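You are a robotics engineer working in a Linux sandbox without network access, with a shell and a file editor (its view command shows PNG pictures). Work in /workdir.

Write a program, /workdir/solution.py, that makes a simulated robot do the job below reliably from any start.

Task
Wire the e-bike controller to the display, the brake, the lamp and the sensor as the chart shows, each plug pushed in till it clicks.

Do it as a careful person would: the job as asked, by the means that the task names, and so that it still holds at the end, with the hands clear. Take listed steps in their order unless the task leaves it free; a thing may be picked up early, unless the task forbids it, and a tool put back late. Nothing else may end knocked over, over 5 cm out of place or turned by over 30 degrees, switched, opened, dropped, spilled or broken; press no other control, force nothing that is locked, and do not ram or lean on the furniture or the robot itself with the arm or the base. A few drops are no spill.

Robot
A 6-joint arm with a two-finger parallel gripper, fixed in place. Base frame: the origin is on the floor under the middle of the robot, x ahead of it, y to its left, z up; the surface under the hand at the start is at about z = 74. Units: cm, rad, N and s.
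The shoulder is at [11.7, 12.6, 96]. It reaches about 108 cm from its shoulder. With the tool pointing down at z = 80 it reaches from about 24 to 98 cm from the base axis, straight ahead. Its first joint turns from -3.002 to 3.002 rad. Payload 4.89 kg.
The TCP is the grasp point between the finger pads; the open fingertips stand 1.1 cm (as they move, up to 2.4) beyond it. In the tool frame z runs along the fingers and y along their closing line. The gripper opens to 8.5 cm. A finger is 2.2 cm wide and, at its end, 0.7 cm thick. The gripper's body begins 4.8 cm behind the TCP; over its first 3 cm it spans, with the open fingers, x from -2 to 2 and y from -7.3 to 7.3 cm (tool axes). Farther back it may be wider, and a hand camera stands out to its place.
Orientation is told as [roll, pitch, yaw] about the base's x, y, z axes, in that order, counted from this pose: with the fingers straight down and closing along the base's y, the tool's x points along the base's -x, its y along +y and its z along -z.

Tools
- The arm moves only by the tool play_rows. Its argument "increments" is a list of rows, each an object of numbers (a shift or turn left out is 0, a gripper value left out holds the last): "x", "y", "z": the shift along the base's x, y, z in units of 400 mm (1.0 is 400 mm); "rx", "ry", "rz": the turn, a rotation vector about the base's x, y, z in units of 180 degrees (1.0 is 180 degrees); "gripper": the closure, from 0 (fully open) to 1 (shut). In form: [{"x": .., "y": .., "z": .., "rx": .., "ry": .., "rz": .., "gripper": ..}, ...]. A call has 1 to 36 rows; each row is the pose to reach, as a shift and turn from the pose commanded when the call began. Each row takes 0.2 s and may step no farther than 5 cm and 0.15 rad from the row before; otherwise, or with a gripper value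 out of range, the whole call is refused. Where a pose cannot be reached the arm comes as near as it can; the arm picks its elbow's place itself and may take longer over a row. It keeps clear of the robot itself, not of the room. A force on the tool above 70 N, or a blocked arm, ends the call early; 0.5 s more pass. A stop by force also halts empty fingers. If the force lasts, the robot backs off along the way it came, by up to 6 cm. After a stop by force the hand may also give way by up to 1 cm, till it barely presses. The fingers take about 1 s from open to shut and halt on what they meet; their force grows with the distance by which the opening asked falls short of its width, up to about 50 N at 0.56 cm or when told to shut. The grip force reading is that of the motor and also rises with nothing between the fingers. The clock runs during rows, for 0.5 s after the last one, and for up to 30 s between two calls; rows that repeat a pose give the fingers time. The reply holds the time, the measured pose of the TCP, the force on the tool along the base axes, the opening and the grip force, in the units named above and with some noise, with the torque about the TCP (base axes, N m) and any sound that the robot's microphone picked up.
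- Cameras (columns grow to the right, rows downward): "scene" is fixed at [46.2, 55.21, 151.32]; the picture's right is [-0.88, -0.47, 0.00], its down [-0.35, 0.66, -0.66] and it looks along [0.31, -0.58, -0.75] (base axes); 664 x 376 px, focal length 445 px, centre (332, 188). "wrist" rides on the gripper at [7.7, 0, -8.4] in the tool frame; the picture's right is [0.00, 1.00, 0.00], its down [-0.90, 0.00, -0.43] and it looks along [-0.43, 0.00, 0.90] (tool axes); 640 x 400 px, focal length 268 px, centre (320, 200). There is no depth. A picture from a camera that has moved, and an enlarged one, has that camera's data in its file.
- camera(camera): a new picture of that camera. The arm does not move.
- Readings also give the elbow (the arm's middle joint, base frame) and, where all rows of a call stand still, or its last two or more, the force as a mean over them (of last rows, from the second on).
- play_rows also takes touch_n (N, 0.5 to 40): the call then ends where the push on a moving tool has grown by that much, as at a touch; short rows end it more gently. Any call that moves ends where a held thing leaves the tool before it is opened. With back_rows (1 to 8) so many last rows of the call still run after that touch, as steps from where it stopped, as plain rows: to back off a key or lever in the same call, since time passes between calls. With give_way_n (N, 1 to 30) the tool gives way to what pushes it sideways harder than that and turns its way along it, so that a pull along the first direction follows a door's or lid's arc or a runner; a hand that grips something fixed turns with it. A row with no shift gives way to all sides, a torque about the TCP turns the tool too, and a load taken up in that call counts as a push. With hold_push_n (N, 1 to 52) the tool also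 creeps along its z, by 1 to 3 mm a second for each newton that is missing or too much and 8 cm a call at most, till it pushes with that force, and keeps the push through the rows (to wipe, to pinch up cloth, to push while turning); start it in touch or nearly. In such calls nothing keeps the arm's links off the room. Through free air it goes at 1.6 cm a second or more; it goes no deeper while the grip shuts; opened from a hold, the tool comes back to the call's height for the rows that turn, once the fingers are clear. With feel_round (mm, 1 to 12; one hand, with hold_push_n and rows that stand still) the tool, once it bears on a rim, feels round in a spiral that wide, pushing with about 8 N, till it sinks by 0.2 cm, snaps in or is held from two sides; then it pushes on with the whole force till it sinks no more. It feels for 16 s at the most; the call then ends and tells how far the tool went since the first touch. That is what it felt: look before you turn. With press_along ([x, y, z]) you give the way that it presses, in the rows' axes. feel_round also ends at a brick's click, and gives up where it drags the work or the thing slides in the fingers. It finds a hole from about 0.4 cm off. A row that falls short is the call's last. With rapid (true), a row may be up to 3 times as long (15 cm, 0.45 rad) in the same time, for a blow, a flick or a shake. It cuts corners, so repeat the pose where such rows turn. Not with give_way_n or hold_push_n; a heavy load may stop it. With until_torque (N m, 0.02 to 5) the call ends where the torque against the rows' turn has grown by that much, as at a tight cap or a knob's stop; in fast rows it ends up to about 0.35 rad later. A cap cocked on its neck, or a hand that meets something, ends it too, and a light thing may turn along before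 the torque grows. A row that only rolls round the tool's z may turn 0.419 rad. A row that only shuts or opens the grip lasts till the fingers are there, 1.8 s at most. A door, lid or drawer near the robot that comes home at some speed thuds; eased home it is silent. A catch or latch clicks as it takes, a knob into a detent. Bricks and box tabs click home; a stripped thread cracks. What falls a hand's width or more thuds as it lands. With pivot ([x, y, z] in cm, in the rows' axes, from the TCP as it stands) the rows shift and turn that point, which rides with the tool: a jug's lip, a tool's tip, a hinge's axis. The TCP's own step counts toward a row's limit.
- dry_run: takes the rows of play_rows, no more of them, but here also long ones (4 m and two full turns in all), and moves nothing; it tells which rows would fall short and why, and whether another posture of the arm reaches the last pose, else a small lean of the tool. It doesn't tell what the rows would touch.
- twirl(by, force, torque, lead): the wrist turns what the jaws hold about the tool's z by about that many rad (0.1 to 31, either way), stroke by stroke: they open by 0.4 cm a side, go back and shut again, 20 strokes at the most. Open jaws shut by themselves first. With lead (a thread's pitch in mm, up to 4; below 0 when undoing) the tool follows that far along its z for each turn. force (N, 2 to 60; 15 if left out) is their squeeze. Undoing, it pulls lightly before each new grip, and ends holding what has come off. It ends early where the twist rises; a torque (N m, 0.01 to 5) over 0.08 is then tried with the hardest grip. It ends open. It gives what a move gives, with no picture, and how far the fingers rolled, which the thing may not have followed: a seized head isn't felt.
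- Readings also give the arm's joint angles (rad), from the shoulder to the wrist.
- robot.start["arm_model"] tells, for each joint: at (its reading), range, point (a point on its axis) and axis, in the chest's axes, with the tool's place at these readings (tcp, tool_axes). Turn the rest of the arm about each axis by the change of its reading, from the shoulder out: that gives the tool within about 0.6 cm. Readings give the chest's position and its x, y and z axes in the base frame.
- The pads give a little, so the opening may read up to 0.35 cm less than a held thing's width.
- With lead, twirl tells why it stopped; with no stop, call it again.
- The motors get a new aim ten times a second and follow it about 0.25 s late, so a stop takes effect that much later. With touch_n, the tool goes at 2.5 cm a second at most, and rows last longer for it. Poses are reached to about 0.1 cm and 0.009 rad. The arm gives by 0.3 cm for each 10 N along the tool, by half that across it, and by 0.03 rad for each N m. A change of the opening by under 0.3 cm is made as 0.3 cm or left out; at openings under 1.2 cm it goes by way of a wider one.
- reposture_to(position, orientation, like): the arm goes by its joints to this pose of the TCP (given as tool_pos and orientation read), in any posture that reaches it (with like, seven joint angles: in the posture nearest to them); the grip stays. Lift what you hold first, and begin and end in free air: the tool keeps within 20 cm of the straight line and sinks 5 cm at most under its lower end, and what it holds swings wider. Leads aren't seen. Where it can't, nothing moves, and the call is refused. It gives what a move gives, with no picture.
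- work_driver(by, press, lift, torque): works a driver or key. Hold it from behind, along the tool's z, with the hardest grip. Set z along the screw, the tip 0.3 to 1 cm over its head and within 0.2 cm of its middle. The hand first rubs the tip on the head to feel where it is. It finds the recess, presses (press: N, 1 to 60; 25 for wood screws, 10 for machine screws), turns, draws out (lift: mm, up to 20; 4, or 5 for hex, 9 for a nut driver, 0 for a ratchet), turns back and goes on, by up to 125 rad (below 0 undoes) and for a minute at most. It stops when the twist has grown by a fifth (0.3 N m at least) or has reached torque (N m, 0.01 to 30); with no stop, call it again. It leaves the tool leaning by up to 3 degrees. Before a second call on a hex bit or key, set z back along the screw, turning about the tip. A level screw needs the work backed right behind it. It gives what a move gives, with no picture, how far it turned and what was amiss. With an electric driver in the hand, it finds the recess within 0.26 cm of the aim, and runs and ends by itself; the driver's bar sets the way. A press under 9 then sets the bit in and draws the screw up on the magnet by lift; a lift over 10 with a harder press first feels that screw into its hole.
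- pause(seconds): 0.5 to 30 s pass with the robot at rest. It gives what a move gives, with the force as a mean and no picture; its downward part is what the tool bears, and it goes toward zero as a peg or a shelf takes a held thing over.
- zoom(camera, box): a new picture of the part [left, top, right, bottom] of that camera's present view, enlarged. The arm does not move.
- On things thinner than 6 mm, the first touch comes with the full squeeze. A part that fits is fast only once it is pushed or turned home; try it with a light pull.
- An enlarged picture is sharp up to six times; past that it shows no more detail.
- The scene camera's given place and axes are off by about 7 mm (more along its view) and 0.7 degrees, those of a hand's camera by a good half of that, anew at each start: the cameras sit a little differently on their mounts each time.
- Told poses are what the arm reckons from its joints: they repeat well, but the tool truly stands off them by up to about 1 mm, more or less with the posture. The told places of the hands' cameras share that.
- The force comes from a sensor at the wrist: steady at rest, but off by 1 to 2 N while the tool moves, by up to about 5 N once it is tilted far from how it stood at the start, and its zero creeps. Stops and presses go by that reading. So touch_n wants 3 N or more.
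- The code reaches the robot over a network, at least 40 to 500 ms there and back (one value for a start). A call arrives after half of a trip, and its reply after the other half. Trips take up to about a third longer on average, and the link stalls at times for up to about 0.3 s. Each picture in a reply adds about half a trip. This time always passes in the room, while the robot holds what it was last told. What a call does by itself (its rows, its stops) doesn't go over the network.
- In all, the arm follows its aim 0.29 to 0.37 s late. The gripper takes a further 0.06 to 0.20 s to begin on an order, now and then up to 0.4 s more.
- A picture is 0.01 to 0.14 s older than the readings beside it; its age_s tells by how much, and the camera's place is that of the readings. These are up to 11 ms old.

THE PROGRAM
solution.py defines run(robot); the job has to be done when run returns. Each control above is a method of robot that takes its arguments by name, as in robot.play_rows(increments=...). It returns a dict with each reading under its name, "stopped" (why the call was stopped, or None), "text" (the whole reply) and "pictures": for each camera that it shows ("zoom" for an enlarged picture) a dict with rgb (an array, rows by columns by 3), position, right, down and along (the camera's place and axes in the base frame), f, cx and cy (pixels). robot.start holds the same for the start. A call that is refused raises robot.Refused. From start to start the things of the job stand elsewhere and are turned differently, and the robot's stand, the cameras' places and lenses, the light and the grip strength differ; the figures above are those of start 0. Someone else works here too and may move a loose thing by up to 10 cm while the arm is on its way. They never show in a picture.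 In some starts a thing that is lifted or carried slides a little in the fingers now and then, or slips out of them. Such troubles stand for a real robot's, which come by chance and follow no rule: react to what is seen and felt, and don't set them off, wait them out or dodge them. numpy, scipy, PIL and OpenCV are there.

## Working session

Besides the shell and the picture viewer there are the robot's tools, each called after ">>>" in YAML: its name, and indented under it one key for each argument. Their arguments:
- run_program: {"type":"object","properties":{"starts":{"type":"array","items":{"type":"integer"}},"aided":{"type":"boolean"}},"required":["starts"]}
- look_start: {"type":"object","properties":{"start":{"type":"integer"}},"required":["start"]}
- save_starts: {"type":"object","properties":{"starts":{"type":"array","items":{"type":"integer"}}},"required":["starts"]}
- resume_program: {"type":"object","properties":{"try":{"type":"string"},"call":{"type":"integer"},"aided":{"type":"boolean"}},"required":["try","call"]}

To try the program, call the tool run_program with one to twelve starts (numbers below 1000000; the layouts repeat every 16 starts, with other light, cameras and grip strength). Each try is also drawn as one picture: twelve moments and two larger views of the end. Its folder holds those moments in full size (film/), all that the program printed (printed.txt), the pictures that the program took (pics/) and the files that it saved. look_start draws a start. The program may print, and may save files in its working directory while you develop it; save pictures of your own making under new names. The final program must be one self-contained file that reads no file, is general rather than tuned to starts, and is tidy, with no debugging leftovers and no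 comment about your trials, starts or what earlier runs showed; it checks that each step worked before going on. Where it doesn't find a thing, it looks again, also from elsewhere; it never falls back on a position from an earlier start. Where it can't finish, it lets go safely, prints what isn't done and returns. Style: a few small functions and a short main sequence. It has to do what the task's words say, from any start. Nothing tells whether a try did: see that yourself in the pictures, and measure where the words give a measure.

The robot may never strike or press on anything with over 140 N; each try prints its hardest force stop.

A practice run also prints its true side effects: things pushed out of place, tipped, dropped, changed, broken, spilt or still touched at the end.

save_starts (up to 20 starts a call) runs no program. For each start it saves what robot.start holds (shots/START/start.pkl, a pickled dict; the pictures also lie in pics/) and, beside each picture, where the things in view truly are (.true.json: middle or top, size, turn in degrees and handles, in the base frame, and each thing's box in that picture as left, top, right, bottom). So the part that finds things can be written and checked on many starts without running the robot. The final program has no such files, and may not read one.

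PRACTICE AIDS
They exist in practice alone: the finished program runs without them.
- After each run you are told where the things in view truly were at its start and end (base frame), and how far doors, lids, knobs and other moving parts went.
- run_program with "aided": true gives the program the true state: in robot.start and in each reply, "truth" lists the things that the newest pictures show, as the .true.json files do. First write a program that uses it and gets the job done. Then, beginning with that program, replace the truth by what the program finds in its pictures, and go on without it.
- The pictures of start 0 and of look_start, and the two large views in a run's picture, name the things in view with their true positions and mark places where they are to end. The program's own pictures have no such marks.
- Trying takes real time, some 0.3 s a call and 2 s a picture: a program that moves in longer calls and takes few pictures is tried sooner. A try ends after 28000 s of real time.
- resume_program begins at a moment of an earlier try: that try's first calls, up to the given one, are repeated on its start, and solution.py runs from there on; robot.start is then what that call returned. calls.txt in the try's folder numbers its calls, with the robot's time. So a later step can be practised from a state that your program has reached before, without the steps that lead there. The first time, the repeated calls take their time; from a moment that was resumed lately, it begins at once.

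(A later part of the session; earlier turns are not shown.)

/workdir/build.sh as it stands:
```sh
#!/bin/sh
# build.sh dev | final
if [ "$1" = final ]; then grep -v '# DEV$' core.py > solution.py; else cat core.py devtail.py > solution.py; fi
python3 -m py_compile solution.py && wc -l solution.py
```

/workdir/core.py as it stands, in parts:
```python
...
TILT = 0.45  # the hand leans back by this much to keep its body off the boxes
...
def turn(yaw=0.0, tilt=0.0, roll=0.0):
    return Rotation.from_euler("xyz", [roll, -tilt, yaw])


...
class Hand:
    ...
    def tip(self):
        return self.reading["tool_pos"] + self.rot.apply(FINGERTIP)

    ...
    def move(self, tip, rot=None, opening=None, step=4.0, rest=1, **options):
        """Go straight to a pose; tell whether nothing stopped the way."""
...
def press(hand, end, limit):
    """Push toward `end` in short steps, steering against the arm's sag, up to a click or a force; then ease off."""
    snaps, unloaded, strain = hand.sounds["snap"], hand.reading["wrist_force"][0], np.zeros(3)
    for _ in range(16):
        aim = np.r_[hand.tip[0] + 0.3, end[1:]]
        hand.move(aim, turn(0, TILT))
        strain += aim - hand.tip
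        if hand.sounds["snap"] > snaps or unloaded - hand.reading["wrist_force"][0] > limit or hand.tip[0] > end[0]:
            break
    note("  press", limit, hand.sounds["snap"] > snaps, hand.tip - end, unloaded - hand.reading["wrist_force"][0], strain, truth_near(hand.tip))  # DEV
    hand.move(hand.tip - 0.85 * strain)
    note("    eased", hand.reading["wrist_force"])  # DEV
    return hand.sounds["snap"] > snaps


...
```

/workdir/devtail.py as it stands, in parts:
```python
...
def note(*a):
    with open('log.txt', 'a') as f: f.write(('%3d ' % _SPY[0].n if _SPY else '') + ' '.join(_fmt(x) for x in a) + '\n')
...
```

```bash
cd /workdir && grep -E "press|eased|chart|EVENT|marks" runs/021_start2/log.txt runs/021_start15/log.txt -h | cut -c1-150
```

```text
 26 chart [1.00 0.00 3.00 2.00] [0.96 0.94 0.92 0.97]
 42   marks blue (-0.00 0.03) (TRUE [-0.05 0.01 -0.05] 0 90) 1.29
 49     EVENT snap  (79.05 -9.76 78.96) (-15.30 0.60 -2.60)
 49   press 24.10 True [-0.50 -0.04 -0.04] 15.40 [0.47 0.09 0.14] (TRUE [80.00 -9.80 76.80] 0 90)
 50     eased (-2.80 1.40 -2.40)
 69   marks red (0.10 0.15) (TRUE [0.06 -0.05 0.01] 0 91) 1.29
 75     EVENT snap  (78.85 3.77 78.94) (-10.70 0.40 -3.50)
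 75   press 23.95 True [-0.67 -0.00 -0.06] 10.20 [0.33 -0.02 0.21] (TRUE [79.90 3.70 76.80] 0 90)
 76     eased (-1.30 0.40 -1.80)
 95   marks red (0.08 0.01) (TRUE [0.07 -0.02 0.03] 1 90) 1.29
102     EVENT snap  (78.96 16.02 79.00) (-16.60 1.10 -3.10)
102   press 23.65 True [-0.60 -0.00 -0.03] 16.50 [0.64 -0.02 0.27] (TRUE [79.90 16.00 76.80] 0 90)
103     eased (-2.40 -0.80 -1.30)
122   marks green (0.02 0.09) (TRUE [0.07 0.02 -0.03] 0 90) 1.29
128     EVENT snap  (78.78 -0.76 78.91) (-14.40 -0.90 -1.50)
128   press 23.90 True [-0.73 -0.02 -0.03] 13.80 [0.40 0.01 0.12] (TRUE [79.90 -0.80 76.80] 0 90)
129     eased (-4.20 -0.90 -2.60)
148   marks green (-0.04 -0.01) (TRUE [-0.02 -0.00 -0.08] 0 90) 1.29
155   press 23.75 False [-0.95 0.01 -0.04] 26.90 [0.93 0.01 0.17] (TRUE [79.60 28.50 76.80] -1 90)
156     eased (-4.10 1.10 -1.70)
166     EVENT snap  (76.77 28.56 78.33) (-30.10 -1.10 -1.10)
166   press 52 True [-0.52 0.03 0.12] 30.20 [0.99 -0.11 0.38] (TRUE [80.00 28.50 76.80] -1 89)
167     eased (-8.00 0.00 -0.90)
184   marks yellow (-0.00 0.01) (TRUE [0.07 -0.01 0.01] 0 90) 1.29
191     EVENT snap  (78.95 -5.23 78.90) (-16.60 0.20 -3.00)
191   press 24.05 True [-0.59 -0.00 -0.03] 15.90 [0.58 0.03 0.23] (TRUE [80.00 -5.30 76.80] 0 89)
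192     eased (-4.10 1.60 -3.10)
209   marks yellow (-0.10 -0.11) (TRUE [-0.01 0.03 -0.07] 0 90) 1.29
215     EVENT snap  (78.92 -34.48 79.00) (-10.10 1.10 -1.10)
215   press 23.75 True [-0.59 0.03 -0.02] 9.20 [0.33 -0.03 0.12] (TRUE [79.90 -34.50 76.80] 0 90)
216     eased (-1.10 0.90 -1.00)
233   marks blue (0.22 0.23) (TRUE [0.23 -0.03 -0.00] -4 91) 1.33
238     EVENT snap  (78.69 -21.96 79.17) (-9.70 3.40 -2.20)
238   press 23.95 True [-0.87 0.03 -0.04] 9.00 [0.29 -0.13 0.13] (TRUE [79.90 -22.00 76.80] -1 90)
239     eased (-4.20 2.10 -1.40)
 26 chart [1.00 0.00 3.00 2.00] [0.97 0.96 0.96 0.98]
 42   marks yellow (-0.14 -0.03) (TRUE [-0.10 -0.01 -0.01] 0 90) 1.27
 48     EVENT snap  (78.97 4.78 78.97) (-9.30 -3.30 -1.40)
 48   press 21.90 True [-0.54 -0.05 -0.04] 9.00 [0.18 0.17 0.10] (TRUE [80.00 4.70 76.80] 0 90)
 49     eased (-4.70 -1.90 -1.50)
 68   marks yellow (-0.04 0.09) (TRUE [0.05 -0.04 -0.01] 0 90) 1.27
 75     EVENT snap  (79.01 -24.51 78.95) (-16.60 0.50 -1.70)
 75   press 21.90 True [-0.54 -0.03 -0.04] 15.90 [0.58 0.05 0.20] (TRUE [80.00 -24.50 76.80] 0 90)
 76     eased (-1.40 -0.30 -1.10)
 95   marks blue (0.06 0.17) (TRUE [-0.04 -0.07 -0.02] 0 90) 1.27
101     EVENT snap  (78.97 -11.97 78.99) (-8.30 -1.70 -4.90)
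101   press 21.80 True [-0.56 -0.01 -0.05] 8.00 [0.31 0.02 0.17] (TRUE [80.00 -12.00 76.80] 0 89)
102     eased (-1.70 -0.20 -2.00)
121   marks blue (-0.00 0.19) (TRUE [-0.07 -0.08 0.03] 0 90) 1.27
128   press 22.10 False [-0.89 -0.02 -0.08] 22.50 [0.89 0.18 0.22] (TRUE [79.60 0.30 76.80] -1 90)
129     eased (-3.00 1.00 -3.00)
139     EVENT snap  (76.80 0.30 78.40) (-26.70 -0.60 0.60)
139   press 52 True [-0.53 -0.04 0.18] 27.10 [0.89 0.06 0.10] (TRUE [80.00 0.20 76.80] 0 90)
140     eased (-5.40 -0.10 -1.20)
157   marks red (0.02 0.11) (TRUE [0.03 -0.01 -0.00] -1 90) 1.27
164     EVENT snap  (78.90 13.80 78.96) (-17.80 -3.30 0.90)
164   press 21.85 True [-0.60 -0.03 -0.08] 17.00 [0.53 0.17 0.13] (TRUE [80.00 13.80 76.80] 0 91)
165     eased (-3.20 0.30 -0.40)
182   marks red (0.02 0.05) (TRUE [0.07 -0.06 -0.02] 1 90) 1.27
188     EVENT snap  (78.91 26.07 78.93) (-9.90 -3.10 -0.60)
188   press 21.85 True [-0.60 -0.02 -0.05] 9.30 [0.33 0.12 0.14] (TRUE [79.90 26.00 76.80] 0 90)
189     eased (-1.30 -0.60 -1.00)
206   marks green (-0.10 -0.03) (TRUE [0.07 -0.00 -0.06] 0 90) 1.27
212     EVENT snap  (78.90 9.30 78.92) (-9.10 -4.20 -2.20)
212   press 21.95 True [-0.61 -0.06 -0.06] 8.90 [0.35 0.18 0.14] (TRUE [80.00 9.20 76.80] 0 90)
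213     eased (-1.00 -1.30 -1.10)
230   marks green (-0.06 0.01) (TRUE [0.03 -0.09 -0.04] -1 90) 1.27
236   press 21.70 False [-1.09 -0.02 -0.02] 22.20 [0.73 -0.03 0.15] (TRUE [79.50 38.50 76.80] -1 89)
237     eased (-5.30 -0.80 -0.20)
246     EVENT snap  (76.69 38.60 78.34) (-22.10 -0.90 -2.20)
246   press 52 True [-0.62 -0.01 0.12] 22.30 [0.82 -0.07 0.22] (TRUE [80.00 38.50 76.90] -1 88)
247     eased (-2.30 -0.60 -0.50)
```

```bash
cd /workdir && python3 - <<'EOF'
s=open('core.py').read()
old=s[s.index("    for _ in range(16):\n        aim"):s.index("    note(\"  press\"")]
new='''    for _ in range(16):
        clicked = hand.sounds["snap"] > snaps  # one more step after the click takes the plug to its stop
        aim = np.r_[hand.tip[0] + 0.3, end[1:]]
        hand.move(aim, turn(0, TILT))
        strain += aim - hand.tip
        if clicked or unloaded - hand.reading["wrist_force"][0] > limit or hand.tip[0] > end[0]:
            break
'''
open('core.py','w').write(s.replace(old,new))
EOF
./build.sh dev
cat > summ.py <<'EOF'
import sys,glob,re
for d in sorted(glob.glob(f'runs/{sys.argv[1]}_start*'),key=lambda d:int(d.split('start')[1])):
    L=open(d+'/log.txt').read().split('\n')
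    g=lambda k:[l for l in L if k in l]
    marks=[max(abs(float(x)) for x in re.search(r'\(([^)]*)\)',l).group(1).split()) for l in g(' marks ')]
    rings=[float(l.split()[-1]) for l in g(' ring ')]
    ch=[min(map(float,re.findall(r'\[([^\]]*)\]',l)[1].split())) for l in g(' chart ')]
    ev=[l for l in g('EVENT') if 'snap' not in l]
    print(d[5:],'DO',len(g(' DO ')),'lay',len(g(' LAY ')),'cord',sum(float(l.split()[3])>2.4 for l in g(' grasp ')),'shoulder',len(g('press 52')),'pressF',sum('False' in l for l in g(' press ')),
      'slid',sum(m>.3 for m in marks),'ev',len(ev),'pop',len(g('pop')),'dry',len(g(' dry ')),'| ctl',[l.split()[-1] for l in g(' controller [')],'cal',g(' CAL ')[0].split()[2],g(' CAL ')[0].split()[-1],'ring',min(rings),len(rings),'chart',ch,
      'grip',min([float(l.split(']')[1].split()[1]) for l in g(' closed ')],default=0))
EOF
python3 summ.py 021
```

```text
650 solution.py
021_start2 DO 8 lay 0 cord 0 shoulder 1 pressF 1 slid 0 ev 0 pop 0 dry 0 | ctl ['0.87'] cal 28 1.31 ring 0.93 4 chart [0.92] grip 47.5
021_start12 DO 10 lay 2 cord 1 shoulder 0 pressF 0 slid 0 ev 1 pop 0 dry 0 | ctl ['0.82'] cal 24 1.39 ring 0.91 4 chart [0.93] grip 49.3
021_start15 DO 8 lay 0 cord 0 shoulder 2 pressF 2 slid 0 ev 0 pop 0 dry 0 | ctl ['0.80'] cal 28 3.09 ring 0.93 4 chart [0.96] grip 43.2
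```

>>> run_program:
  starts: [16,17,19,20,21,22,24,25,27,29,30,26]
  aided: true

```text
start 16: the program ran to its end; ended at 516 s after 332 calls; force stops 0; side effects: none; picture: runs/022_start16/film.png
truly, at the start (base frame, cm): green lead middle [66.6, 20.4, 74.3]; green plug middle [73.6, 3.4, 74.6], turned -100.0 degrees; green plug middle [78.8, 34.2, 74.6], turned -100.0 degrees; red lead middle [71.4, 19.9, 74.3]; red plug middle [75.8, 8.5, 74.6], turned -103.0 degrees; red plug middle [80.3, 28.3, 74.6], turned -103.0 degrees; blue lead middle [74.1, -17.0, 74.3]; blue plug middle [75.3, -4.8, 74.6], turned -62.0 degrees; blue plug middle [84.9, -22.7, 74.6], turned -62.0 degrees; yellow lead middle [67.0, -13.9, 74.3]; yellow plug middle [81.8, -2.9, 74.6], turned -111.0 degrees; yellow plug middle [70.4, -32.0, 74.6], turned -111.0 degrees
truly, at the end (base frame, cm): green lead middle [76.2, 17.1, 75.8]; green plug middle [85.0, 4.2, 76.8], turned -89.0 degrees; green plug middle [85.0, 33.5, 76.8], turned -90.0 degrees; red lead middle [76.7, 14.8, 75.4]; red plug middle [85.0, 8.7, 76.8], turned -89.0 degrees; red plug middle [85.0, 21.0, 76.8], turned -90.0 degrees; blue lead middle [76.7, -10.9, 75.5]; blue plug middle [85.0, -4.8, 76.8], turned -90.0 degrees; blue plug middle [85.0, -17.0, 76.8], turned -90.0 degrees; yellow lead middle [74.8, -14.7, 75.0]; yellow plug middle [85.0, -0.3, 76.8], turned -90.0 degrees; yellow plug middle [85.0, -29.5, 76.8], turned -90.0 degrees; wiring chart middle [108.9, 8.8, 87.3], turned -90.0 degrees
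All eight plugs have clicked and stand in their sockets.

start 17: the program ran to its end; ended at 346 s after 246 calls; force stops 0; side effects: none; picture: runs/022_start17/film.png
truly, at the start (base frame, cm): green lead middle [75.5, 21.5, 74.3]; green plug middle [82.3, 4.3, 74.6], turned -101.0 degrees; green plug middle [88.0, 35.1, 74.6], turned -101.0 degrees; red lead middle [75.8, 17.9, 74.3]; red plug middle [82.5, 7.8, 74.6], turned -90.0 degrees; red plug middle [82.6, 28.1, 74.6], turned -90.0 degrees; blue lead middle [75.2, -16.6, 74.3]; blue plug middle [81.2, -5.9, 74.6], turned -86.0 degrees; blue plug middle [82.8, -26.2, 74.6], turned -86.0 degrees; yellow lead middle [72.0, -15.8, 74.3]; yellow plug middle [81.8, -0.2, 74.6], turned -90.0 degrees; yellow plug middle [81.7, -31.5, 74.6], turned -90.0 degrees
truly, at the end (base frame, cm): green lead middle [79.7, 18.9, 75.1]; green plug middle [90.0, 4.2, 76.8], turned -90.0 degrees; green plug middle [90.0, 33.5, 76.8], turned -90.0 degrees; red lead middle [81.7, 14.8, 75.5]; red plug middle [90.0, 8.7, 76.8], turned -90.0 degrees; red plug middle [90.0, 21.0, 76.8], turned -90.0 degrees; blue lead middle [81.7, -11.1, 75.5]; blue plug middle [90.0, -4.8, 76.8], turned -90.0 degrees; blue plug middle [90.0, -17.0, 76.8], turned -90.0 degrees; yellow lead middle [80.2, -14.6, 75.2]; yellow plug middle [90.0, -0.3, 76.8], turned -90.0 degrees; yellow plug middle [90.0, -29.5, 76.8], turned -90.0 degrees; wiring chart middle [119.4, 8.1, 87.3], turned -91.0 degrees
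All eight plugs have clicked and stand in their sockets.

start 19: the program ran to its end; ended at 390 s after 261 calls; force stops 0; side effects: none; picture: runs/022_start19/film.png
truly, at the start (base frame, cm): green lead middle [70.5, 20.8, 74.3]; green plug middle [81.9, 6.3, 74.6], turned -84.0 degrees; green plug middle [78.5, 37.4, 74.6], turned -84.0 degrees; red lead middle [78.1, 20.2, 74.3]; red plug middle [84.3, 9.6, 74.6], turned -94.0 degrees; red plug middle [85.6, 29.9, 74.6], turned -94.0 degrees; blue lead middle [75.3, -16.9, 74.5]; blue plug middle [82.8, -6.9, 74.6], turned -90.0 degrees; blue plug middle [81.6, -27.0, 74.7], turned -90.0 degrees; yellow lead middle [75.4, -17.0, 74.3]; yellow plug middle [80.8, 0.7, 74.6], turned -75.0 degrees; yellow plug middle [89.0, -29.5, 74.6], turned -75.0 degrees
truly, at the end (base frame, cm): green lead middle [79.7, 18.9, 75.1]; green plug middle [90.0, 4.2, 76.8], turned -90.0 degrees; green plug middle [90.0, 33.5, 76.8], turned -90.0 degrees; red lead middle [81.7, 14.8, 75.4]; red plug middle [90.0, 8.7, 76.8], turned -89.0 degrees; red plug middle [90.0, 21.0, 76.8], turned -91.0 degrees; blue lead middle [81.7, -11.1, 75.5]; blue plug middle [90.0, -4.8, 76.8], turned -90.0 degrees; blue plug middle [90.0, -17.0, 76.8], turned -90.0 degrees; yellow lead middle [80.2, -14.6, 75.1]; yellow plug middle [90.0, -0.3, 76.7], turned -90.0 degrees; yellow plug middle [90.0, -29.5, 76.8], turned -90.0 degrees; wiring chart middle [116.4, 5.5, 87.3], turned -95.0 degrees
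All eight plugs have clicked and stand in their sockets.

start 20: the program ran to its end; ended at 509 s after 311 calls; force stops 1, the hardest at 90 N; side effects: none; picture: runs/022_start20/film.png
truly, at the start (base frame, cm): green lead middle [71.2, 14.9, 74.3]; green plug middle [82.4, 0.3, 74.6], turned -85.0 degrees; green plug middle [79.5, 31.4, 74.6], turned -85.0 degrees; red lead middle [74.4, 20.3, 74.3]; red plug middle [77.5, 8.4, 74.6], turned -109.0 degrees; red plug middle [84.2, 27.6, 74.6], turned -109.0 degrees; blue lead middle [69.1, -15.9, 74.5]; blue plug middle [80.4, -9.7, 74.6], turned -112.0 degrees; blue plug middle [69.8, -28.1, 74.7], turned -120.0 degrees; yellow lead middle [69.8, -20.1, 74.3]; yellow plug middle [78.1, -3.5, 74.6], turned -82.0 degrees; yellow plug middle [81.2, -34.7, 74.6], turned -84.0 degrees
truly, at the end (base frame, cm): green lead middle [75.2, 13.5, 75.2]; green plug middle [85.0, -0.8, 76.8], turned -90.0 degrees; green plug middle [85.0, 28.5, 76.8], turned -90.0 degrees; red lead middle [76.7, 10.1, 75.5]; red plug middle [85.0, 3.7, 76.8], turned -90.0 degrees; red plug middle [85.0, 16.0, 76.8], turned -91.0 degrees; blue lead middle [76.7, -15.9, 75.4]; blue plug middle [85.0, -9.7, 76.8], turned -91.0 degrees; blue plug middle [85.0, -22.0, 76.8], turned -90.0 degrees; yellow lead middle [76.8, -15.5, 76.5]; yellow plug middle [84.8, -5.2, 76.7], turned -92.0 degrees; yellow plug middle [84.9, -34.5, 76.8], turned -90.0 degrees; wiring chart middle [111.3, -6.2, 87.3], turned -86.0 degrees
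All eight plugs have clicked and stand in their sockets.

start 21: the program ran to its end; ended at 438 s after 294 calls; force stops 0; side effects: none; picture: runs/022_start21/film.png
truly, at the start (base frame, cm): green lead middle [64.8, 16.6, 72.1]; green plug middle [73.2, 0.7, 74.6], turned -95.0 degrees; green plug middle [74.9, 31.4, 74.7], turned -92.0 degrees; red lead middle [76.8, 22.0, 74.3]; red plug middle [80.8, 10.4, 74.6], turned -105.0 degrees; red plug middle [85.9, 30.1, 74.6], turned -105.0 degrees; blue lead middle [81.5, -6.8, 74.3]; blue plug middle [88.4, 3.3, 74.6], turned -90.0 degrees; blue plug middle [88.2, -17.0, 74.6], turned -90.0 degrees; yellow lead middle [70.7, -15.7, 74.3]; yellow plug middle [82.8, -1.8, 74.7], turned -99.0 degrees; yellow plug middle [77.9, -32.7, 74.6], turned -99.0 degrees
truly, at the end (base frame, cm): green lead middle [79.7, 19.0, 75.1]; green plug middle [90.0, 4.2, 76.8], turned -90.0 degrees; green plug middle [90.0, 33.5, 76.8], turned -90.0 degrees; red lead middle [81.7, 14.8, 75.5]; red plug middle [90.0, 8.7, 76.8], turned -90.0 degrees; red plug middle [90.0, 21.0, 76.8], turned -90.0 degrees; blue lead middle [81.7, -10.8, 75.4]; blue plug middle [90.0, -4.8, 76.8], turned -90.0 degrees; blue plug middle [90.0, -17.0, 76.8], turned -90.0 degrees; yellow lead middle [79.7, -15.0, 75.1]; yellow plug middle [90.0, -0.3, 76.8], turned -90.0 degrees; yellow plug middle [90.0, -29.5, 76.8], turned -90.0 degrees
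All eight plugs have clicked and stand in their sockets.

start 22: the program ran to its end; ended at 385 s after 246 calls; force stops 0; side effects: none; picture: runs/022_start22/film.png
truly, at the start (base frame, cm): green lead middle [58.7, 8.7, 74.1]; green plug middle [63.6, -9.0, 74.6], turned -106.0 degrees; green plug middle [72.5, 21.0, 74.6], turned -107.0 degrees; red lead middle [66.3, 1.3, 74.3]; red plug middle [76.7, -5.2, 74.6], turned -66.0 degrees; red plug middle [68.4, 13.3, 74.6], turned -66.0 degrees; blue lead middle [60.7, -22.8, 74.3]; blue plug middle [68.4, -13.2, 74.6], turned -95.0 degrees; blue plug middle [66.6, -33.4, 74.7], turned -95.0 degrees; yellow lead middle [66.1, -31.3, 74.3]; yellow plug middle [78.7, -17.8, 74.6], turned -101.0 degrees; yellow plug middle [72.7, -48.6, 74.6], turned -101.0 degrees
truly, at the end (base frame, cm): green lead middle [69.7, 3.8, 75.1]; green plug middle [80.0, -10.8, 76.8], turned -90.0 degrees; green plug middle [80.0, 18.5, 76.8], turned -90.0 degrees; red lead middle [71.7, -0.2, 75.5]; red plug middle [80.0, -6.3, 76.8], turned -89.0 degrees; red plug middle [80.0, 6.0, 76.8], turned -90.0 degrees; blue lead middle [71.7, -25.8, 75.5]; blue plug middle [80.0, -19.8, 76.8], turned -90.0 degrees; blue plug middle [80.0, -32.0, 76.8], turned -90.0 degrees; yellow lead middle [69.7, -29.8, 75.1]; yellow plug middle [80.0, -15.3, 76.8], turned -90.0 degrees; yellow plug middle [80.0, -44.5, 76.8], turned -90.0 degrees
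All eight plugs have clicked and stand in their sockets.

start 24: the program ran to its end; ended at 505 s after 327 calls; force stops 0; side effects: none; picture: runs/022_start24/film.png
truly, at the start (base frame, cm): green lead middle [67.6, 21.7, 74.3]; green plug middle [75.7, 5.1, 74.6], turned -96.0 degrees; green plug middle [78.9, 36.2, 74.6], turned -96.0 degrees; red lead middle [68.7, 17.9, 74.3]; red plug middle [76.7, 8.6, 74.6], turned -83.0 degrees; red plug middle [74.2, 28.8, 74.6], turned -83.0 degrees; blue lead middle [75.8, -17.5, 74.3]; blue plug middle [78.6, -5.6, 74.6], turned -69.0 degrees; blue plug middle [85.7, -24.6, 74.6], turned -69.0 degrees; yellow lead middle [72.6, -14.2, 74.3]; yellow plug middle [83.2, 0.9, 74.6], turned -93.0 degrees; yellow plug middle [81.5, -30.3, 74.6], turned -93.0 degrees
truly, at the end (base frame, cm): green lead middle [75.2, 18.5, 75.2]; green plug middle [85.0, 4.2, 76.8], turned -90.0 degrees; green plug middle [85.0, 33.5, 76.8], turned -90.0 degrees; red lead middle [76.7, 15.2, 75.6]; red plug middle [85.0, 8.7, 76.9], turned -90.0 degrees; red plug middle [85.0, 21.0, 76.8], turned -91.0 degrees; blue lead middle [76.6, -10.8, 75.8]; blue plug middle [85.0, -4.8, 76.8], turned -90.0 degrees; blue plug middle [85.0, -17.0, 76.8], turned -90.0 degrees; yellow lead middle [74.9, -14.7, 75.0]; yellow plug middle [85.0, -0.2, 76.7], turned -92.0 degrees; yellow plug middle [85.0, -29.5, 76.8], turned -90.0 degrees
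All eight plugs have clicked and stand in their sockets.

start 25: the program ran to its end; ended at 365 s after 244 calls; force stops 0; side effects: none; picture: runs/022_start25/film.png
truly, at the start (base frame, cm): green lead middle [60.1, 14.7, 74.3]; green plug middle [70.3, -0.7, 74.6], turned -88.0 degrees; green plug middle [69.5, 30.6, 74.6], turned -89.0 degrees; red lead middle [64.1, 13.4, 74.3]; red plug middle [72.2, 4.3, 74.6], turned -82.0 degrees; red plug middle [69.5, 24.4, 74.6], turned -82.0 degrees; blue lead middle [64.4, -25.4, 74.3]; blue plug middle [67.1, -13.5, 74.6], turned -69.0 degrees; blue plug middle [74.3, -32.5, 74.6], turned -69.0 degrees; yellow lead middle [60.5, -22.2, 74.3]; yellow plug middle [72.2, -7.9, 74.6], turned -97.0 degrees; yellow plug middle [68.3, -38.9, 74.6], turned -97.0 degrees
truly, at the end (base frame, cm): green lead middle [69.7, 13.8, 75.1]; green plug middle [80.0, -0.8, 76.8], turned -90.0 degrees; green plug middle [80.0, 28.5, 76.8], turned -90.0 degrees; red lead middle [71.7, 9.8, 75.5]; red plug middle [80.0, 3.7, 76.8], turned -90.0 degrees; red plug middle [80.0, 16.0, 76.8], turned -90.0 degrees; blue lead middle [71.7, -16.1, 75.5]; blue plug middle [80.0, -9.8, 76.8], turned -90.0 degrees; blue plug middle [80.0, -22.0, 76.8], turned -90.0 degrees; yellow lead middle [70.2, -19.7, 75.2]; yellow plug middle [80.0, -5.3, 76.8], turned -90.0 degrees; yellow plug middle [80.0, -34.5, 76.8], turned -90.0 degrees
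All eight plugs have clicked and stand in their sockets.

start 27: the program ran to its end; ended at 451 s after 280 calls; force stops 0; side effects: none; picture: runs/022_start27/film.png
truly, at the start (base frame, cm): green lead middle [69.0, 0.9, 74.2]; green plug middle [82.4, -11.7, 74.6], turned -75.0 degrees; green plug middle [74.5, 18.5, 74.6], turned -75.0 degrees; red lead middle [79.5, 9.1, 74.3]; red plug middle [86.3, -1.0, 74.6], turned -90.0 degrees; red plug middle [86.2, 19.3, 74.6], turned -90.0 degrees; blue lead middle [79.3, -28.9, 74.3]; blue plug middle [89.5, -22.2, 74.6], turned -113.0 degrees; blue plug middle [81.6, -40.9, 74.6], turned -113.0 degrees; yellow lead middle [75.1, -34.6, 74.3]; yellow plug middle [83.2, -18.1, 74.6], turned -84.0 degrees; yellow plug middle [86.3, -49.2, 74.6], turned -84.0 degrees
truly, at the end (base frame, cm): green lead middle [79.7, 4.0, 75.1]; green plug middle [90.0, -10.8, 76.8], turned -90.0 degrees; green plug middle [90.0, 18.5, 76.8], turned -90.0 degrees; red lead middle [81.7, -0.2, 75.4]; red plug middle [90.0, -6.3, 76.8], turned -90.0 degrees; red plug middle [90.0, 6.0, 76.8], turned -90.0 degrees; blue lead middle [81.7, -26.1, 75.5]; blue plug middle [90.0, -19.8, 76.8], turned -90.0 degrees; blue plug middle [90.0, -32.0, 76.8], turned -89.0 degrees; yellow lead middle [80.2, -29.6, 75.1]; yellow plug middle [90.0, -15.3, 76.7], turned -91.0 degrees; yellow plug middle [90.0, -44.5, 76.8], turned -90.0 degrees
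All eight plugs have clicked and stand in their sockets.

start 29: the program ran to its end; ended at 390 s after 273 calls; force stops 0; side effects: none; picture: runs/022_start29/film.png
truly, at the start (base frame, cm): green lead middle [59.6, 13.4, 74.2]; green plug middle [65.2, -4.5, 74.7], turned -107.0 degrees; green plug middle [73.0, 25.9, 74.6], turned -106.0 degrees; red lead middle [62.9, 1.2, 74.3]; red plug middle [71.9, -7.1, 74.6], turned -76.0 degrees; red plug middle [67.2, 12.7, 74.6], turned -76.0 degrees; blue lead middle [70.0, -28.8, 74.3]; blue plug middle [75.9, -18.1, 74.6], turned -85.0 degrees; blue plug middle [77.7, -38.3, 74.6], turned -85.0 degrees; yellow lead middle [65.9, -27.3, 74.3]; yellow plug middle [75.9, -11.8, 74.6], turned -91.0 degrees; yellow plug middle [75.5, -43.1, 74.6], turned -91.0 degrees
truly, at the end (base frame, cm): green lead middle [69.7, 8.9, 75.1]; green plug middle [80.0, -5.8, 76.8], turned -90.0 degrees; green plug middle [80.0, 23.5, 76.8], turned -90.0 degrees; red lead middle [71.7, 4.8, 75.4]; red plug middle [80.0, -1.3, 76.8], turned -90.0 degrees; red plug middle [80.0, 11.0, 76.8], turned -90.0 degrees; blue lead middle [71.7, -20.9, 75.5]; blue plug middle [80.0, -14.8, 76.8], turned -90.0 degrees; blue plug middle [80.0, -27.0, 76.8], turned -90.0 degrees; yellow lead middle [69.8, -24.9, 75.1]; yellow plug middle [80.0, -10.3, 76.8], turned -90.0 degrees; yellow plug middle [80.0, -39.5, 76.8], turned -90.0 degrees
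All eight plugs have clicked and stand in their sockets.

start 30: the program ran to its end; ended at 442 s after 265 calls; force stops 0; side effects: none; picture: runs/022_start30/film.png
truly, at the start (base frame, cm): green lead middle [70.9, 23.5, 74.4]; green plug middle [79.0, 6.6, 74.6], turned -98.0 degrees; green plug middle [82.5, 37.8, 74.6], turned -97.0 degrees; red lead middle [68.5, 14.8, 74.3]; red plug middle [72.0, 3.3, 74.6], turned -106.0 degrees; red plug middle [78.1, 22.6, 74.6], turned -105.0 degrees; blue lead middle [73.4, -20.1, 74.3]; blue plug middle [78.0, -8.8, 74.6], turned -79.0 degrees; blue plug middle [82.1, -28.7, 74.6], turned -78.0 degrees; yellow lead middle [69.7, -17.8, 74.3]; yellow plug middle [79.3, -2.1, 74.6], turned -89.0 degrees; yellow plug middle [79.6, -33.4, 74.6], turned -89.0 degrees
truly, at the end (base frame, cm): green lead middle [80.0, 19.6, 75.1]; green plug middle [90.0, 4.2, 76.8], turned -90.0 degrees; green plug middle [90.0, 33.5, 76.8], turned -90.0 degrees; red lead middle [81.7, 14.5, 75.4]; red plug middle [90.0, 8.7, 76.8], turned -90.0 degrees; red plug middle [90.0, 21.0, 76.7], turned -91.0 degrees; blue lead middle [81.7, -11.1, 75.5]; blue plug middle [90.0, -4.8, 76.8], turned -90.0 degrees; blue plug middle [90.0, -17.0, 76.8], turned -90.0 degrees; yellow lead middle [80.2, -14.7, 75.2]; yellow plug middle [90.0, -0.3, 76.8], turned -90.0 degrees; yellow plug middle [90.0, -29.5, 76.8], turned -90.0 degrees
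All eight plugs have clicked and stand in their sockets.

start 26: the program ran to its end; ended at 492 s after 279 calls; force stops 0; side effects: none; picture: runs/022_start26/film.png
truly, at the start (base frame, cm): green lead middle [58.4, 24.5, 74.3]; green plug middle [63.8, 6.8, 74.7], turned -105.0 degrees; green plug middle [71.9, 37.1, 74.6], turned -105.0 degrees; red lead middle [62.4, 11.5, 74.3]; red plug middle [73.8, 5.5, 74.6], turned -58.0 degrees; red plug middle [63.0, 22.7, 74.6], turned -58.0 degrees; blue lead middle [57.4, -6.5, 74.4]; blue plug middle [64.5, 3.3, 74.6], turned -92.0 degrees; blue plug middle [64.0, -16.9, 74.6], turned -92.0 degrees; yellow lead middle [57.2, -17.6, 74.3]; yellow plug middle [70.9, -5.1, 74.6], turned -101.0 degrees; yellow plug middle [63.8, -34.8, 74.6], turned -105.0 degrees
truly, at the end (base frame, cm): green lead middle [64.7, 18.9, 75.1]; green plug middle [75.0, 4.2, 76.8], turned -90.0 degrees; green plug middle [75.0, 33.5, 76.8], turned -90.0 degrees; red lead middle [67.0, 16.5, 75.5]; red plug middle [75.0, 8.7, 76.8], turned -90.0 degrees; red plug middle [75.0, 21.0, 76.8], turned -90.0 degrees; blue lead middle [66.7, -10.9, 75.6]; blue plug middle [75.0, -4.8, 76.9], turned -90.0 degrees; blue plug middle [75.0, -17.0, 76.8], turned -89.0 degrees; yellow lead middle [64.8, -14.8, 75.0]; yellow plug middle [75.0, -0.2, 76.8], turned -90.0 degrees; yellow plug middle [75.0, -29.5, 76.8], turned -89.0 degrees; wiring chart middle [98.4, -4.9, 87.3], turned -92.0 degrees
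All eight plugs have clicked and stand in their sockets.
```

```bash
cd /workdir && python3 summ.py 022; grep -vE "spot|filled|JOBS|eased|ring|EVENT snap" runs/022_start20/log.txt | cut -c1-190 | tail -n +4
```

```text
022_start16 DO 12 lay 4 cord 1 shoulder 2 pressF 2 slid 1 ev 2 pop 0 dry 0 | ctl ['0.80'] cal 28 2.35 ring 0.92 4 chart [0.95] grip 42.3
022_start17 DO 8 lay 0 cord 0 shoulder 0 pressF 0 slid 0 ev 0 pop 0 dry 0 | ctl ['0.80'] cal 25 4.05 ring 0.89 4 chart [0.93] grip 49.3
022_start19 DO 9 lay 1 cord 0 shoulder 0 pressF 0 slid 0 ev 1 pop 0 dry 0 | ctl ['0.84'] cal 28 1.43 ring 0.91 4 chart [0.91] grip 41.5
022_start20 DO 11 lay 2 cord 0 shoulder 1 pressF 1 slid 1 ev 5 pop 0 dry 0 | ctl ['0.81'] cal 28 3.19 ring 0.88 4 chart [0.9] grip 47.5
022_start21 DO 10 lay 2 cord 0 shoulder 0 pressF 0 slid 1 ev 0 pop 0 dry 0 | ctl ['0.83'] cal 28 1.02 ring 0.88 4 chart [0.84] grip 54.1
022_start22 DO 8 lay 0 cord 0 shoulder 0 pressF 0 slid 0 ev 0 pop 0 dry 0 | ctl ['0.77'] cal 28 3.60 ring 0.93 4 chart [0.91] grip 47.5
022_start24 DO 13 lay 4 cord 0 shoulder 0 pressF 0 slid 0 ev 2 pop 0 dry 0 | ctl ['0.85'] cal 28 0.97 ring 0.93 4 chart [0.91] grip 31.6
022_start25 DO 8 lay 0 cord 0 shoulder 0 pressF 0 slid 0 ev 0 pop 0 dry 0 | ctl ['0.85'] cal 28 1.30 ring 0.94 4 chart [0.87] grip 48.1
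022_start26 DO 9 lay 1 cord 0 shoulder 1 pressF 1 slid 0 ev 0 pop 0 dry 0 | ctl ['0.81'] cal 28 2.95 ring 0.92 4 chart [0.16] grip 38.2
022_start27 DO 9 lay 1 cord 0 shoulder 1 pressF 1 slid 0 ev 0 pop 0 dry 0 | ctl ['0.78'] cal 28 1.17 ring 0.92 4 chart [0.24] grip 50.7
022_start29 DO 9 lay 1 cord 0 shoulder 1 pressF 1 slid 1 ev 0 pop 0 dry 0 | ctl ['0.80'] cal 24 1.19 ring 0.91 4 chart [0.9] grip 44.3
022_start30 DO 8 lay 0 cord 0 shoulder 2 pressF 2 slid 0 ev 0 pop 0 dry 0 | ctl ['0.80'] cal 20 2.01 ring 0.93 4 chart [0.94] grip 43.6
 30 DO red device 1 [-2.20 11.70 -2.15] 44.70
 34   refine [84.11 27.63 74.59] -18.76 0.01 (TRUE [-0.04 -0.07 0.01] -19 90)
 35   grasp 0.00 0 [84.11 27.63 74.55] [0.00 -0.45 -0.00] 2.30
 38   closed [-0.03 -0.05 0.01] 1.28 57.90 (-1.10 -0.70 0.30)
 42   marks red (-0.02 -0.03) (TRUE [0.04 0.05 0.04] 0 90) 1.28
 51   press 28.95 True [-0.49 0.01 -0.05] 29.60 [1.07 -0.05 0.35] (TRUE [85.00 16.00 76.80] 0 90)
 59 DO yellow device 1 [-5.05 0.03 -2.15] 93.60
 63   refine [81.09 -34.66 74.59] 6.05 0.02 (TRUE [-0.19 -0.22 0.01] 6 90)
 64   grasp 0.00 0 [81.09 -34.66 74.55] [0.00 -0.45 0.00] 2.30
 67   closed [-0.00 -0.04 0.03] 1.28 57.30 (-0.60 -1.60 0.50)
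 71   marks yellow (-0.16 -0.17) (TRUE [0.06 -0.00 -0.01] 0 90) 1.28
 79   press 28.90 True [-0.48 -0.01 -0.02] 21.70 [0.74 0.08 0.12] (TRUE [85.00 -34.50 76.80] 0 90)
 87 DO blue controller 1 [-5.95 0.05 -2.15] 140.00
 91   refine [80.33 -9.67 74.59] -22.93 0.03 (TRUE [-0.09 0.03 0.11] -23 90)
 92   grasp 0.00 0 [80.33 -9.67 74.55] [0.00 -0.45 0.00] 2.30
 95   closed [0.02 0.05 0.04] 1.28 57.90 (-0.30 -0.50 -0.30)
 99   marks blue (0.02 0.01) (TRUE [0.05 -0.02 0.06] 0 90) 1.28
107   press 29.00 True [-0.47 0.00 -0.07] 22.30 [0.74 0.00 0.26] (TRUE [85.00 -9.80 76.80] 0 90)
115 DO yellow controller 1 [-8.20 1.70 -2.15] 187.70
119   refine [77.96 -3.53 74.59] 7.75 0.03 (TRUE [-0.24 0.08 0.11] 8 90)
120   grasp 0.00 0 [77.96 -3.53 74.55] [0.00 -0.45 0.00] 2.30
123   closed [0.05 0.01 -0.04] 1.28 58.30 (0.10 -0.50 -0.40)
127   marks yellow (-0.04 -0.01) (TRUE [0.06 0.05 0.01] 0 90) 1.28
134   press 29.00 True [-0.52 -0.02 -0.07] 14.30 [0.50 -0.01 0.24] (TRUE [85.00 -5.30 76.80] 1 90)
142 DO green device 1 [-6.70 2.97 -2.15] 231.70
146   refine [79.44 31.40 74.59] 5.88 0.03 (TRUE [-0.24 -0.02 0.01] 5 90)
147   grasp 0.00 0 [79.44 31.40 74.55] [0.00 -0.45 0.00] 2.30
150   closed [-0.03 -0.01 -0.02] 1.28 58.10 (-1.10 -0.80 0.70)
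154   marks green (-0.06 -0.03) (TRUE [0.04 0.06 0.04] 0 90) 1.28
162   press 28.85 False [-0.86 0.03 -0.06] 31.00 [1.07 -0.19 0.28] (TRUE [84.60 28.50 76.80] 0 90)
174   press 52 True [-0.46 0.02 -0.01] 34.80 [1.18 -0.09 0.46] (TRUE [85.00 28.50 76.80] 0 91)
182 DO blue device 1 [-12.85 -6.60 -2.15] 296.70
186   refine [73.28 -28.48 74.59] -22.93 0.04 (TRUE [-0.19 0.13 0.11] -23 89)
187   grasp 0.66 0 [73.28 -28.48 74.55] [0.00 -0.45 0.00] 2.30
189     EVENT None stopped in row 12: the force on the tool changed by as much as was asked; the commanded pose now lies on the r (72.31 -28.03 76.97) (-0.40 -0.60 1.60)
190   closed [-0.03 0.05 0.27] 1.28 57.60 (-0.10 -1.00 -0.40)
194   marks blue (0.20 0.13) (TRUE [0.15 -0.01 0.13] 0 90) 1.28
202   press 29.05 True [-0.62 0.00 -0.09] 26.50 [0.87 -0.06 0.29] (TRUE [85.00 -22.00 76.80] 0 90)
208 DO red controller 1 [-5.80 -2.00 -2.15] 336.60
212   refine [80.37 1.80 74.59] 25.88 0.02 (TRUE [-0.14 0.08 0.11] 26 90)
213   grasp 0.90 0 [80.37 1.80 74.55] [-0.00 -0.45 0.00] 2.30
215     EVENT None stopped in row 12: the force on the tool changed by as much as was asked; the commanded pose now lies on the r (79.41 1.29 77.44) (-0.70 -0.60 2.60)
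216   closed [0.06 -0.09 1.12] 0.00 47.50 (-0.50 -0.50 8.80)
221 DO green controller 1 [-4.00 1.15 -2.15] 360.10
225   refine [82.28 0.42 74.59] 10.43 0.03 (TRUE [-0.14 0.03 0.11] 11 90)
226   grasp 1.71 -0.50 [82.77 0.51 74.55] [0.00 -0.45 -0.50] 4.00
229   closed [0.01 0.02 0.17] 1.28 57.40 (-1.20 -0.10 2.90)
229   LAY 77.44 -3.03 0.00
237 DO red controller 2 [-6.10 -9.20 -2.15] 389.60
241   refine [79.94 -5.69 74.59] -17.48 0.18 (TRUE [-0.24 -0.12 0.11] -19 90)
242   grasp 0.81 0 [79.94 -5.69 74.55] [0.00 -0.45 -0.50] 4.00
245   closed [-0.01 0.06 0.16] 1.31 58.00 (-0.10 0.20 3.20)
248     EVENT None stopped in row 4: the force on the tool changed by as much as was asked; the commanded pose now lies on the ro (79.44 2.44 80.74) (0.70 -15.40 -2.70)
249   marks red (11.80 7.25) (TRUE [-7.26 -8.26 -3.80] -45 90) 0.26
249   LAY 77.44 3.72 0.00
252     EVENT None stopped in row 3: the force on the tool changed by as much as was asked; the commanded pose now lies on the ro (77.11 2.08 80.41) (6.10 -19.20 -3.30)
255     EVENT None stopped in row 4: the force on the tool passed its limit at 90 N (the readings are from after the stop); the c (76.01 1.92 88.21) (-0.10 0.30 -0.40)
257 DO green controller 2 [-8.65 5.65 -2.15] 425.10
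261   refine [77.51 4.56 74.59] 28.02 0.04 (TRUE [-0.19 -0.27 0.11] 27 88)
262   grasp 0.00 0 [77.51 4.56 74.55] [0.00 -0.45 -0.00] 2.30
265   closed [-0.03 0.03 0.00] 1.28 57.50 (-0.30 -0.90 -0.10)
269   marks green (0.14 0.01) (TRUE [0.10 0.04 0.12] 0 88) 1.28
277   press 28.85 True [-0.50 0.03 -0.05] 26.60 [0.80 -0.02 0.20] (TRUE [85.00 -0.80 76.80] 0 89)
283 DO red controller 3 [-13.15 -9.80 -2.15] 465.80
287   refine [73.25 -5.85 74.59] -43.87 0.02 (TRUE [0.01 0.18 0.11] -43 90)
288   grasp 0.00 0 [73.25 -5.85 74.55] [0.00 -0.45 -0.00] 2.30
291   closed [0.01 0.03 0.05] 1.28 57.80 (-0.70 -1.00 -0.20)
295   marks red (-0.06 -0.11) (TRUE [-0.01 -0.00 0.09] -1 90) 1.28
303   press 28.90 True [-0.43 0.00 -0.05] 22.30 [0.76 -0.07 0.17] (TRUE [85.00 3.70 76.80] 0 90)
```

View /workdir/runs/022_start20/film.png

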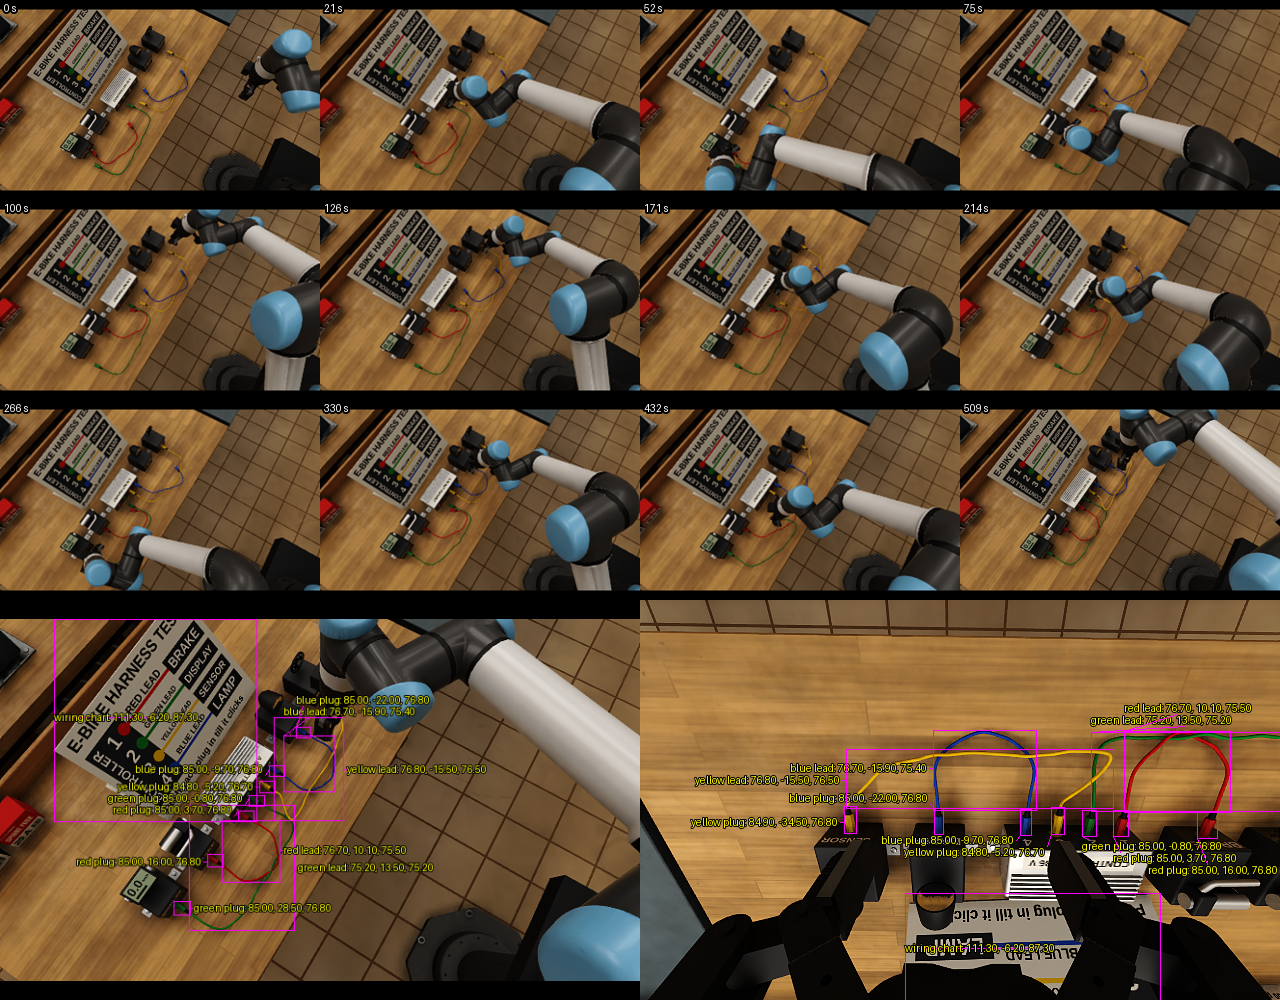

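```bash
cd /workdir && for s in 16 24 21 29; do echo "== $s"; grep -vE "spot|filled|JOBS|eased|ring|EVENT snap|CAL|chart|controller \[" runs/022_start$s/log.txt | sed 's/stopped in row/row/; s/: the force on the tool changed.*lies on the r[o]*//' | python3 -c "
import sys,re
blocks=re.split(r'(?=^ ?\d+ DO )',sys.stdin.read(),flags=re.M)
for b in blocks:
    if b and ('LAY' in b or 'EVENT' in b or 'True' not in b): print(b.rstrip()[:900])
"; done
```

```text
== 16
 30 DO blue device 1 [-1.30 -5.55 -2.15] 43.40
 34   refine [84.86 -22.70 74.64] 28.55 0.04 (TRUE [-0.29 -0.10 -0.04] 28 90)
 35   grasp 0.25 0 [84.86 -22.70 74.60] [0.00 -0.45 -0.50] 4.00
 38   closed [-0.07 0.02 0.08] 1.33 42.70 (0.30 0.00 2.00)
 42   marks blue (0.30 0.33) (TRUE [0.46 0.14 -0.05] 4 90) 1.33
 42   LAY 77.49 -17.05 0.00
231 DO yellow controller 1 [-5.05 -2.50 -2.15] 359.50
235   refine [81.11 -2.61 74.64] -20.60 0.02 (TRUE [-0.34 0.20 0.06] -20 90)
236   grasp 0.00 0 [81.11 -2.61 74.60] [0.00 -0.45 -0.00] 2.30
239   closed [-0.02 -0.02 0.04] 1.27 42.60 (0.00 0.10 -0.50)
239   LAY 77.49 1.70 0.00
242     EVENT None row 5 (76.48 1.66 78.03) (0.10 -0.10 0.30)
247 DO blue controller 1 [-7.75 6.20 -2.15] 386.70
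251   refine [78.38 1.52 74.64] 1.45 0.04 (TRUE [-0.34 0.10 0.06] 1 90)
252   grasp 0.54 0 [78.38 1.52 74.60] [0.00 -0.45 -0.00] 2.30
254     EVENT None row 11 (77.34 1.42 77.07) (0.20 -0.20 0.60)
255   closed [-0.00 -0.07 0.33] 1.27 43.30 (-0.10 0.10 0.00)
259   marks blue (0.04 0.03) (TRUE [0.06 0.01 -0.02] 1 90) 1.27
266   press 21.15 True [-0.50 0.01 -0.01] 17.90 [0.51 0.10 0.20] (TRUE [85.00 -4.80 76.80] 0 89)
272 DO yellow controller 2 [-9.25 3.95 -2.15] 422.90
276   refine [75.88 3.35 74.64] 13.38 0.18 (TRUE [-0.14 0.35 -0.04] 18 90)
277   grasp 0.97 1.60 [74.33 2.98 74.60] [0.00 -0.45 0.50] 4.00
280   closed [-0.04 0.05 -0.04] 0.29 42.70 (0.20 -0.20 0.00)
280   LAY 77.49 -0.30 0.00
288 DO yellow controller 3 [-9.25 3.50 -2.15] 450.60
292   refine [77.17 3.34 74.64] 21.58 0.02 (TRUE [-0.04 0.10 0.06] 22 88)
293   grasp 1.58 3.40 [74.07 1.96 74.52] [0.00 -0.45 0.14] 2.30
296   closed [0.03 -0.00 0.01] 0.33 43.20 (-0.30 0.00 0.50)
296   LAY 77.49 -0.55 0.00
== 24
 30 DO blue device 1 [-0.55 -7.65 -2.15] 41.50
 34   refine [85.62 -24.63 74.68] 18.70 0.04 (TRUE [-0.27 0.05 -0.08] 21 90)
 35   grasp 0.60 1.00 [84.68 -24.95 74.63] [-0.00 -0.45 0.00] 2.30
 38   closed [-0.04 0.01 -0.04] 1.23 42.10 (0.50 -1.10 -0.20)
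 38   LAY 77.52 -17.00 0.00
 75 DO blue controller 1 [-4.30 1.85 -2.15] 116.50
 79   refine [81.98 -2.89 74.68] -32.74 0.04 (TRUE [-0.22 0.00 0.02] -34 90)
 80   grasp 0.67 0 [81.98 -2.89 74.63] [-0.00 -0.45 0.00] 2.30
 82     EVENT None row 10 (81.10 -2.37 78.07) (-1.20 -2.10 -0.60)
 83   closed [0.06 0.05 1.30] 0.00 31.60 (0.30 -1.10 -0.60)
118 DO blue controller 2 [-4.15 1.85 -2.15] 186.10
122   refine [82.04 -2.89 74.68] -33.05 0.04 (TRUE [-0.27 0.00 0.02] -34 90)
123   grasp 0.34 0 [82.04 -2.89 74.63] [0.00 -0.45 -0.00] 2.30
125     EVENT None row 12 (81.16 -2.46 77.02) (-0.60 -2.50 0.80)
126   closed [0.06 -0.04 0.26] 1.29 42.20 (0.50 -0.50 -0.40)
130   marks blue (0.08 0.11) (TRUE [0.10 0.03 0.00] 0 90) 1.29
138   press 20.85 True [-0.58 -0.01 -0.04] 24.60 [0.88 0.04 0.27] (TRUE [85.00 -4.80 76.80] 0 90)
226 DO red controller 1 [-9.10 -2.15 -2.15] 347.70
230   refine [77.21 6.46 74.68] 16.35 0.03 (TRUE [-0.12 -0.10 0.02] 16 90)
231   grasp 1.09 -0.50 [77.69 6.61 74.63] [-0.00 -0.45 0.50] 4.00
234   closed [0.06 -0.03 0.10] 1.32 41.90 (0.00 -1.20 2.00)
234   LAY 77.52 8.75 0.00
242 DO red controller 2 [-8.95 -6.05 -2.15] 375.70
246   refine [77.42 2.71 74.68] -5.80 0.03 (TRUE [-0.07 0.00 0.02] -5 90)
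247   grasp 1.80 0 [77.42 2.71 74.63] [0.00 -0.45 0.25] 3.15
250   closed [-0.01 0.07 0.00] 1.88 41.90 (0.10 -0.60 -0.20)
250   LAY 77.52 8.75 0.00
284 DO red controller 3 [-10.90 -5.60 -2.15] 443.40
288   refine [75.37 3.02 74.68] -2.78 0.02 (TRUE [-0.22 -0.15 0.02] -3 90)
289   grasp 1.09 1.60 [73.78 3.10 74.63] [0.00 -0.45 0.00] 2.30
292   closed [0.04 0.00 0.28] 0.48 39.10 (-1.70 -0.90 5.60)
292   LAY 77.52 8.75 0.00
== 21
141 DO green controller 1 [-18.10 -3.65 -2.15] 212.30
145   refine [73.10 0.76 74.64] -5.38 0.05 (TRUE [-0.19 0.13 -0.04] -5 90)
146   grasp 0.00 0 [73.10 0.76 74.60] [0.00 -0.45 0.00] 2.30
149   closed [-0.03 0.02 -0.05] 1.29 55.10 (0.20 1.70 1.50)
153   marks green (-0.30 0.05) (TRUE [0.02 0.07 -0.01] -1 93) 1.29
153   LAY 82.49 4.22 0.00
191 DO yellow controller 1 [-10.00 -7.15 -2.15] 288.70
195   refine [81.36 -7.27 74.64] -26.24 0.03 (TRUE [-0.09 0.23 0.16] -26 85)
196   grasp 0.65 0 [81.36 -7.27 74.60] [-0.00 -0.45 0.00] 2.30
199   closed [0.01 0.00 0.02] 1.29 54.20 (0.40 1.80 1.60)
203   marks yellow (0.48 0.05) (TRUE [-0.00 0.05 0.10] 0 85) 1.29
203   LAY 82.49 -0.28 0.00
== 29
226 DO green controller 1 [-9.40 7.45 -2.15] 324.50
230   refine [71.92 1.68 74.70] 24.27 0.05 (TRUE [-0.07 0.01 0.10] 24 85)
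231   grasp 0.33 0 [71.92 1.68 74.66] [-0.00 -0.45 0.00] 2.30
234   closed [0.03 -0.01 0.05] 1.27 45.20 (0.40 0.50 -2.10)
238   marks green (0.50 -0.01) (TRUE [-0.00 0.03 0.08] 0 84) 1.27
238   LAY 72.47 -5.76 0.00
```

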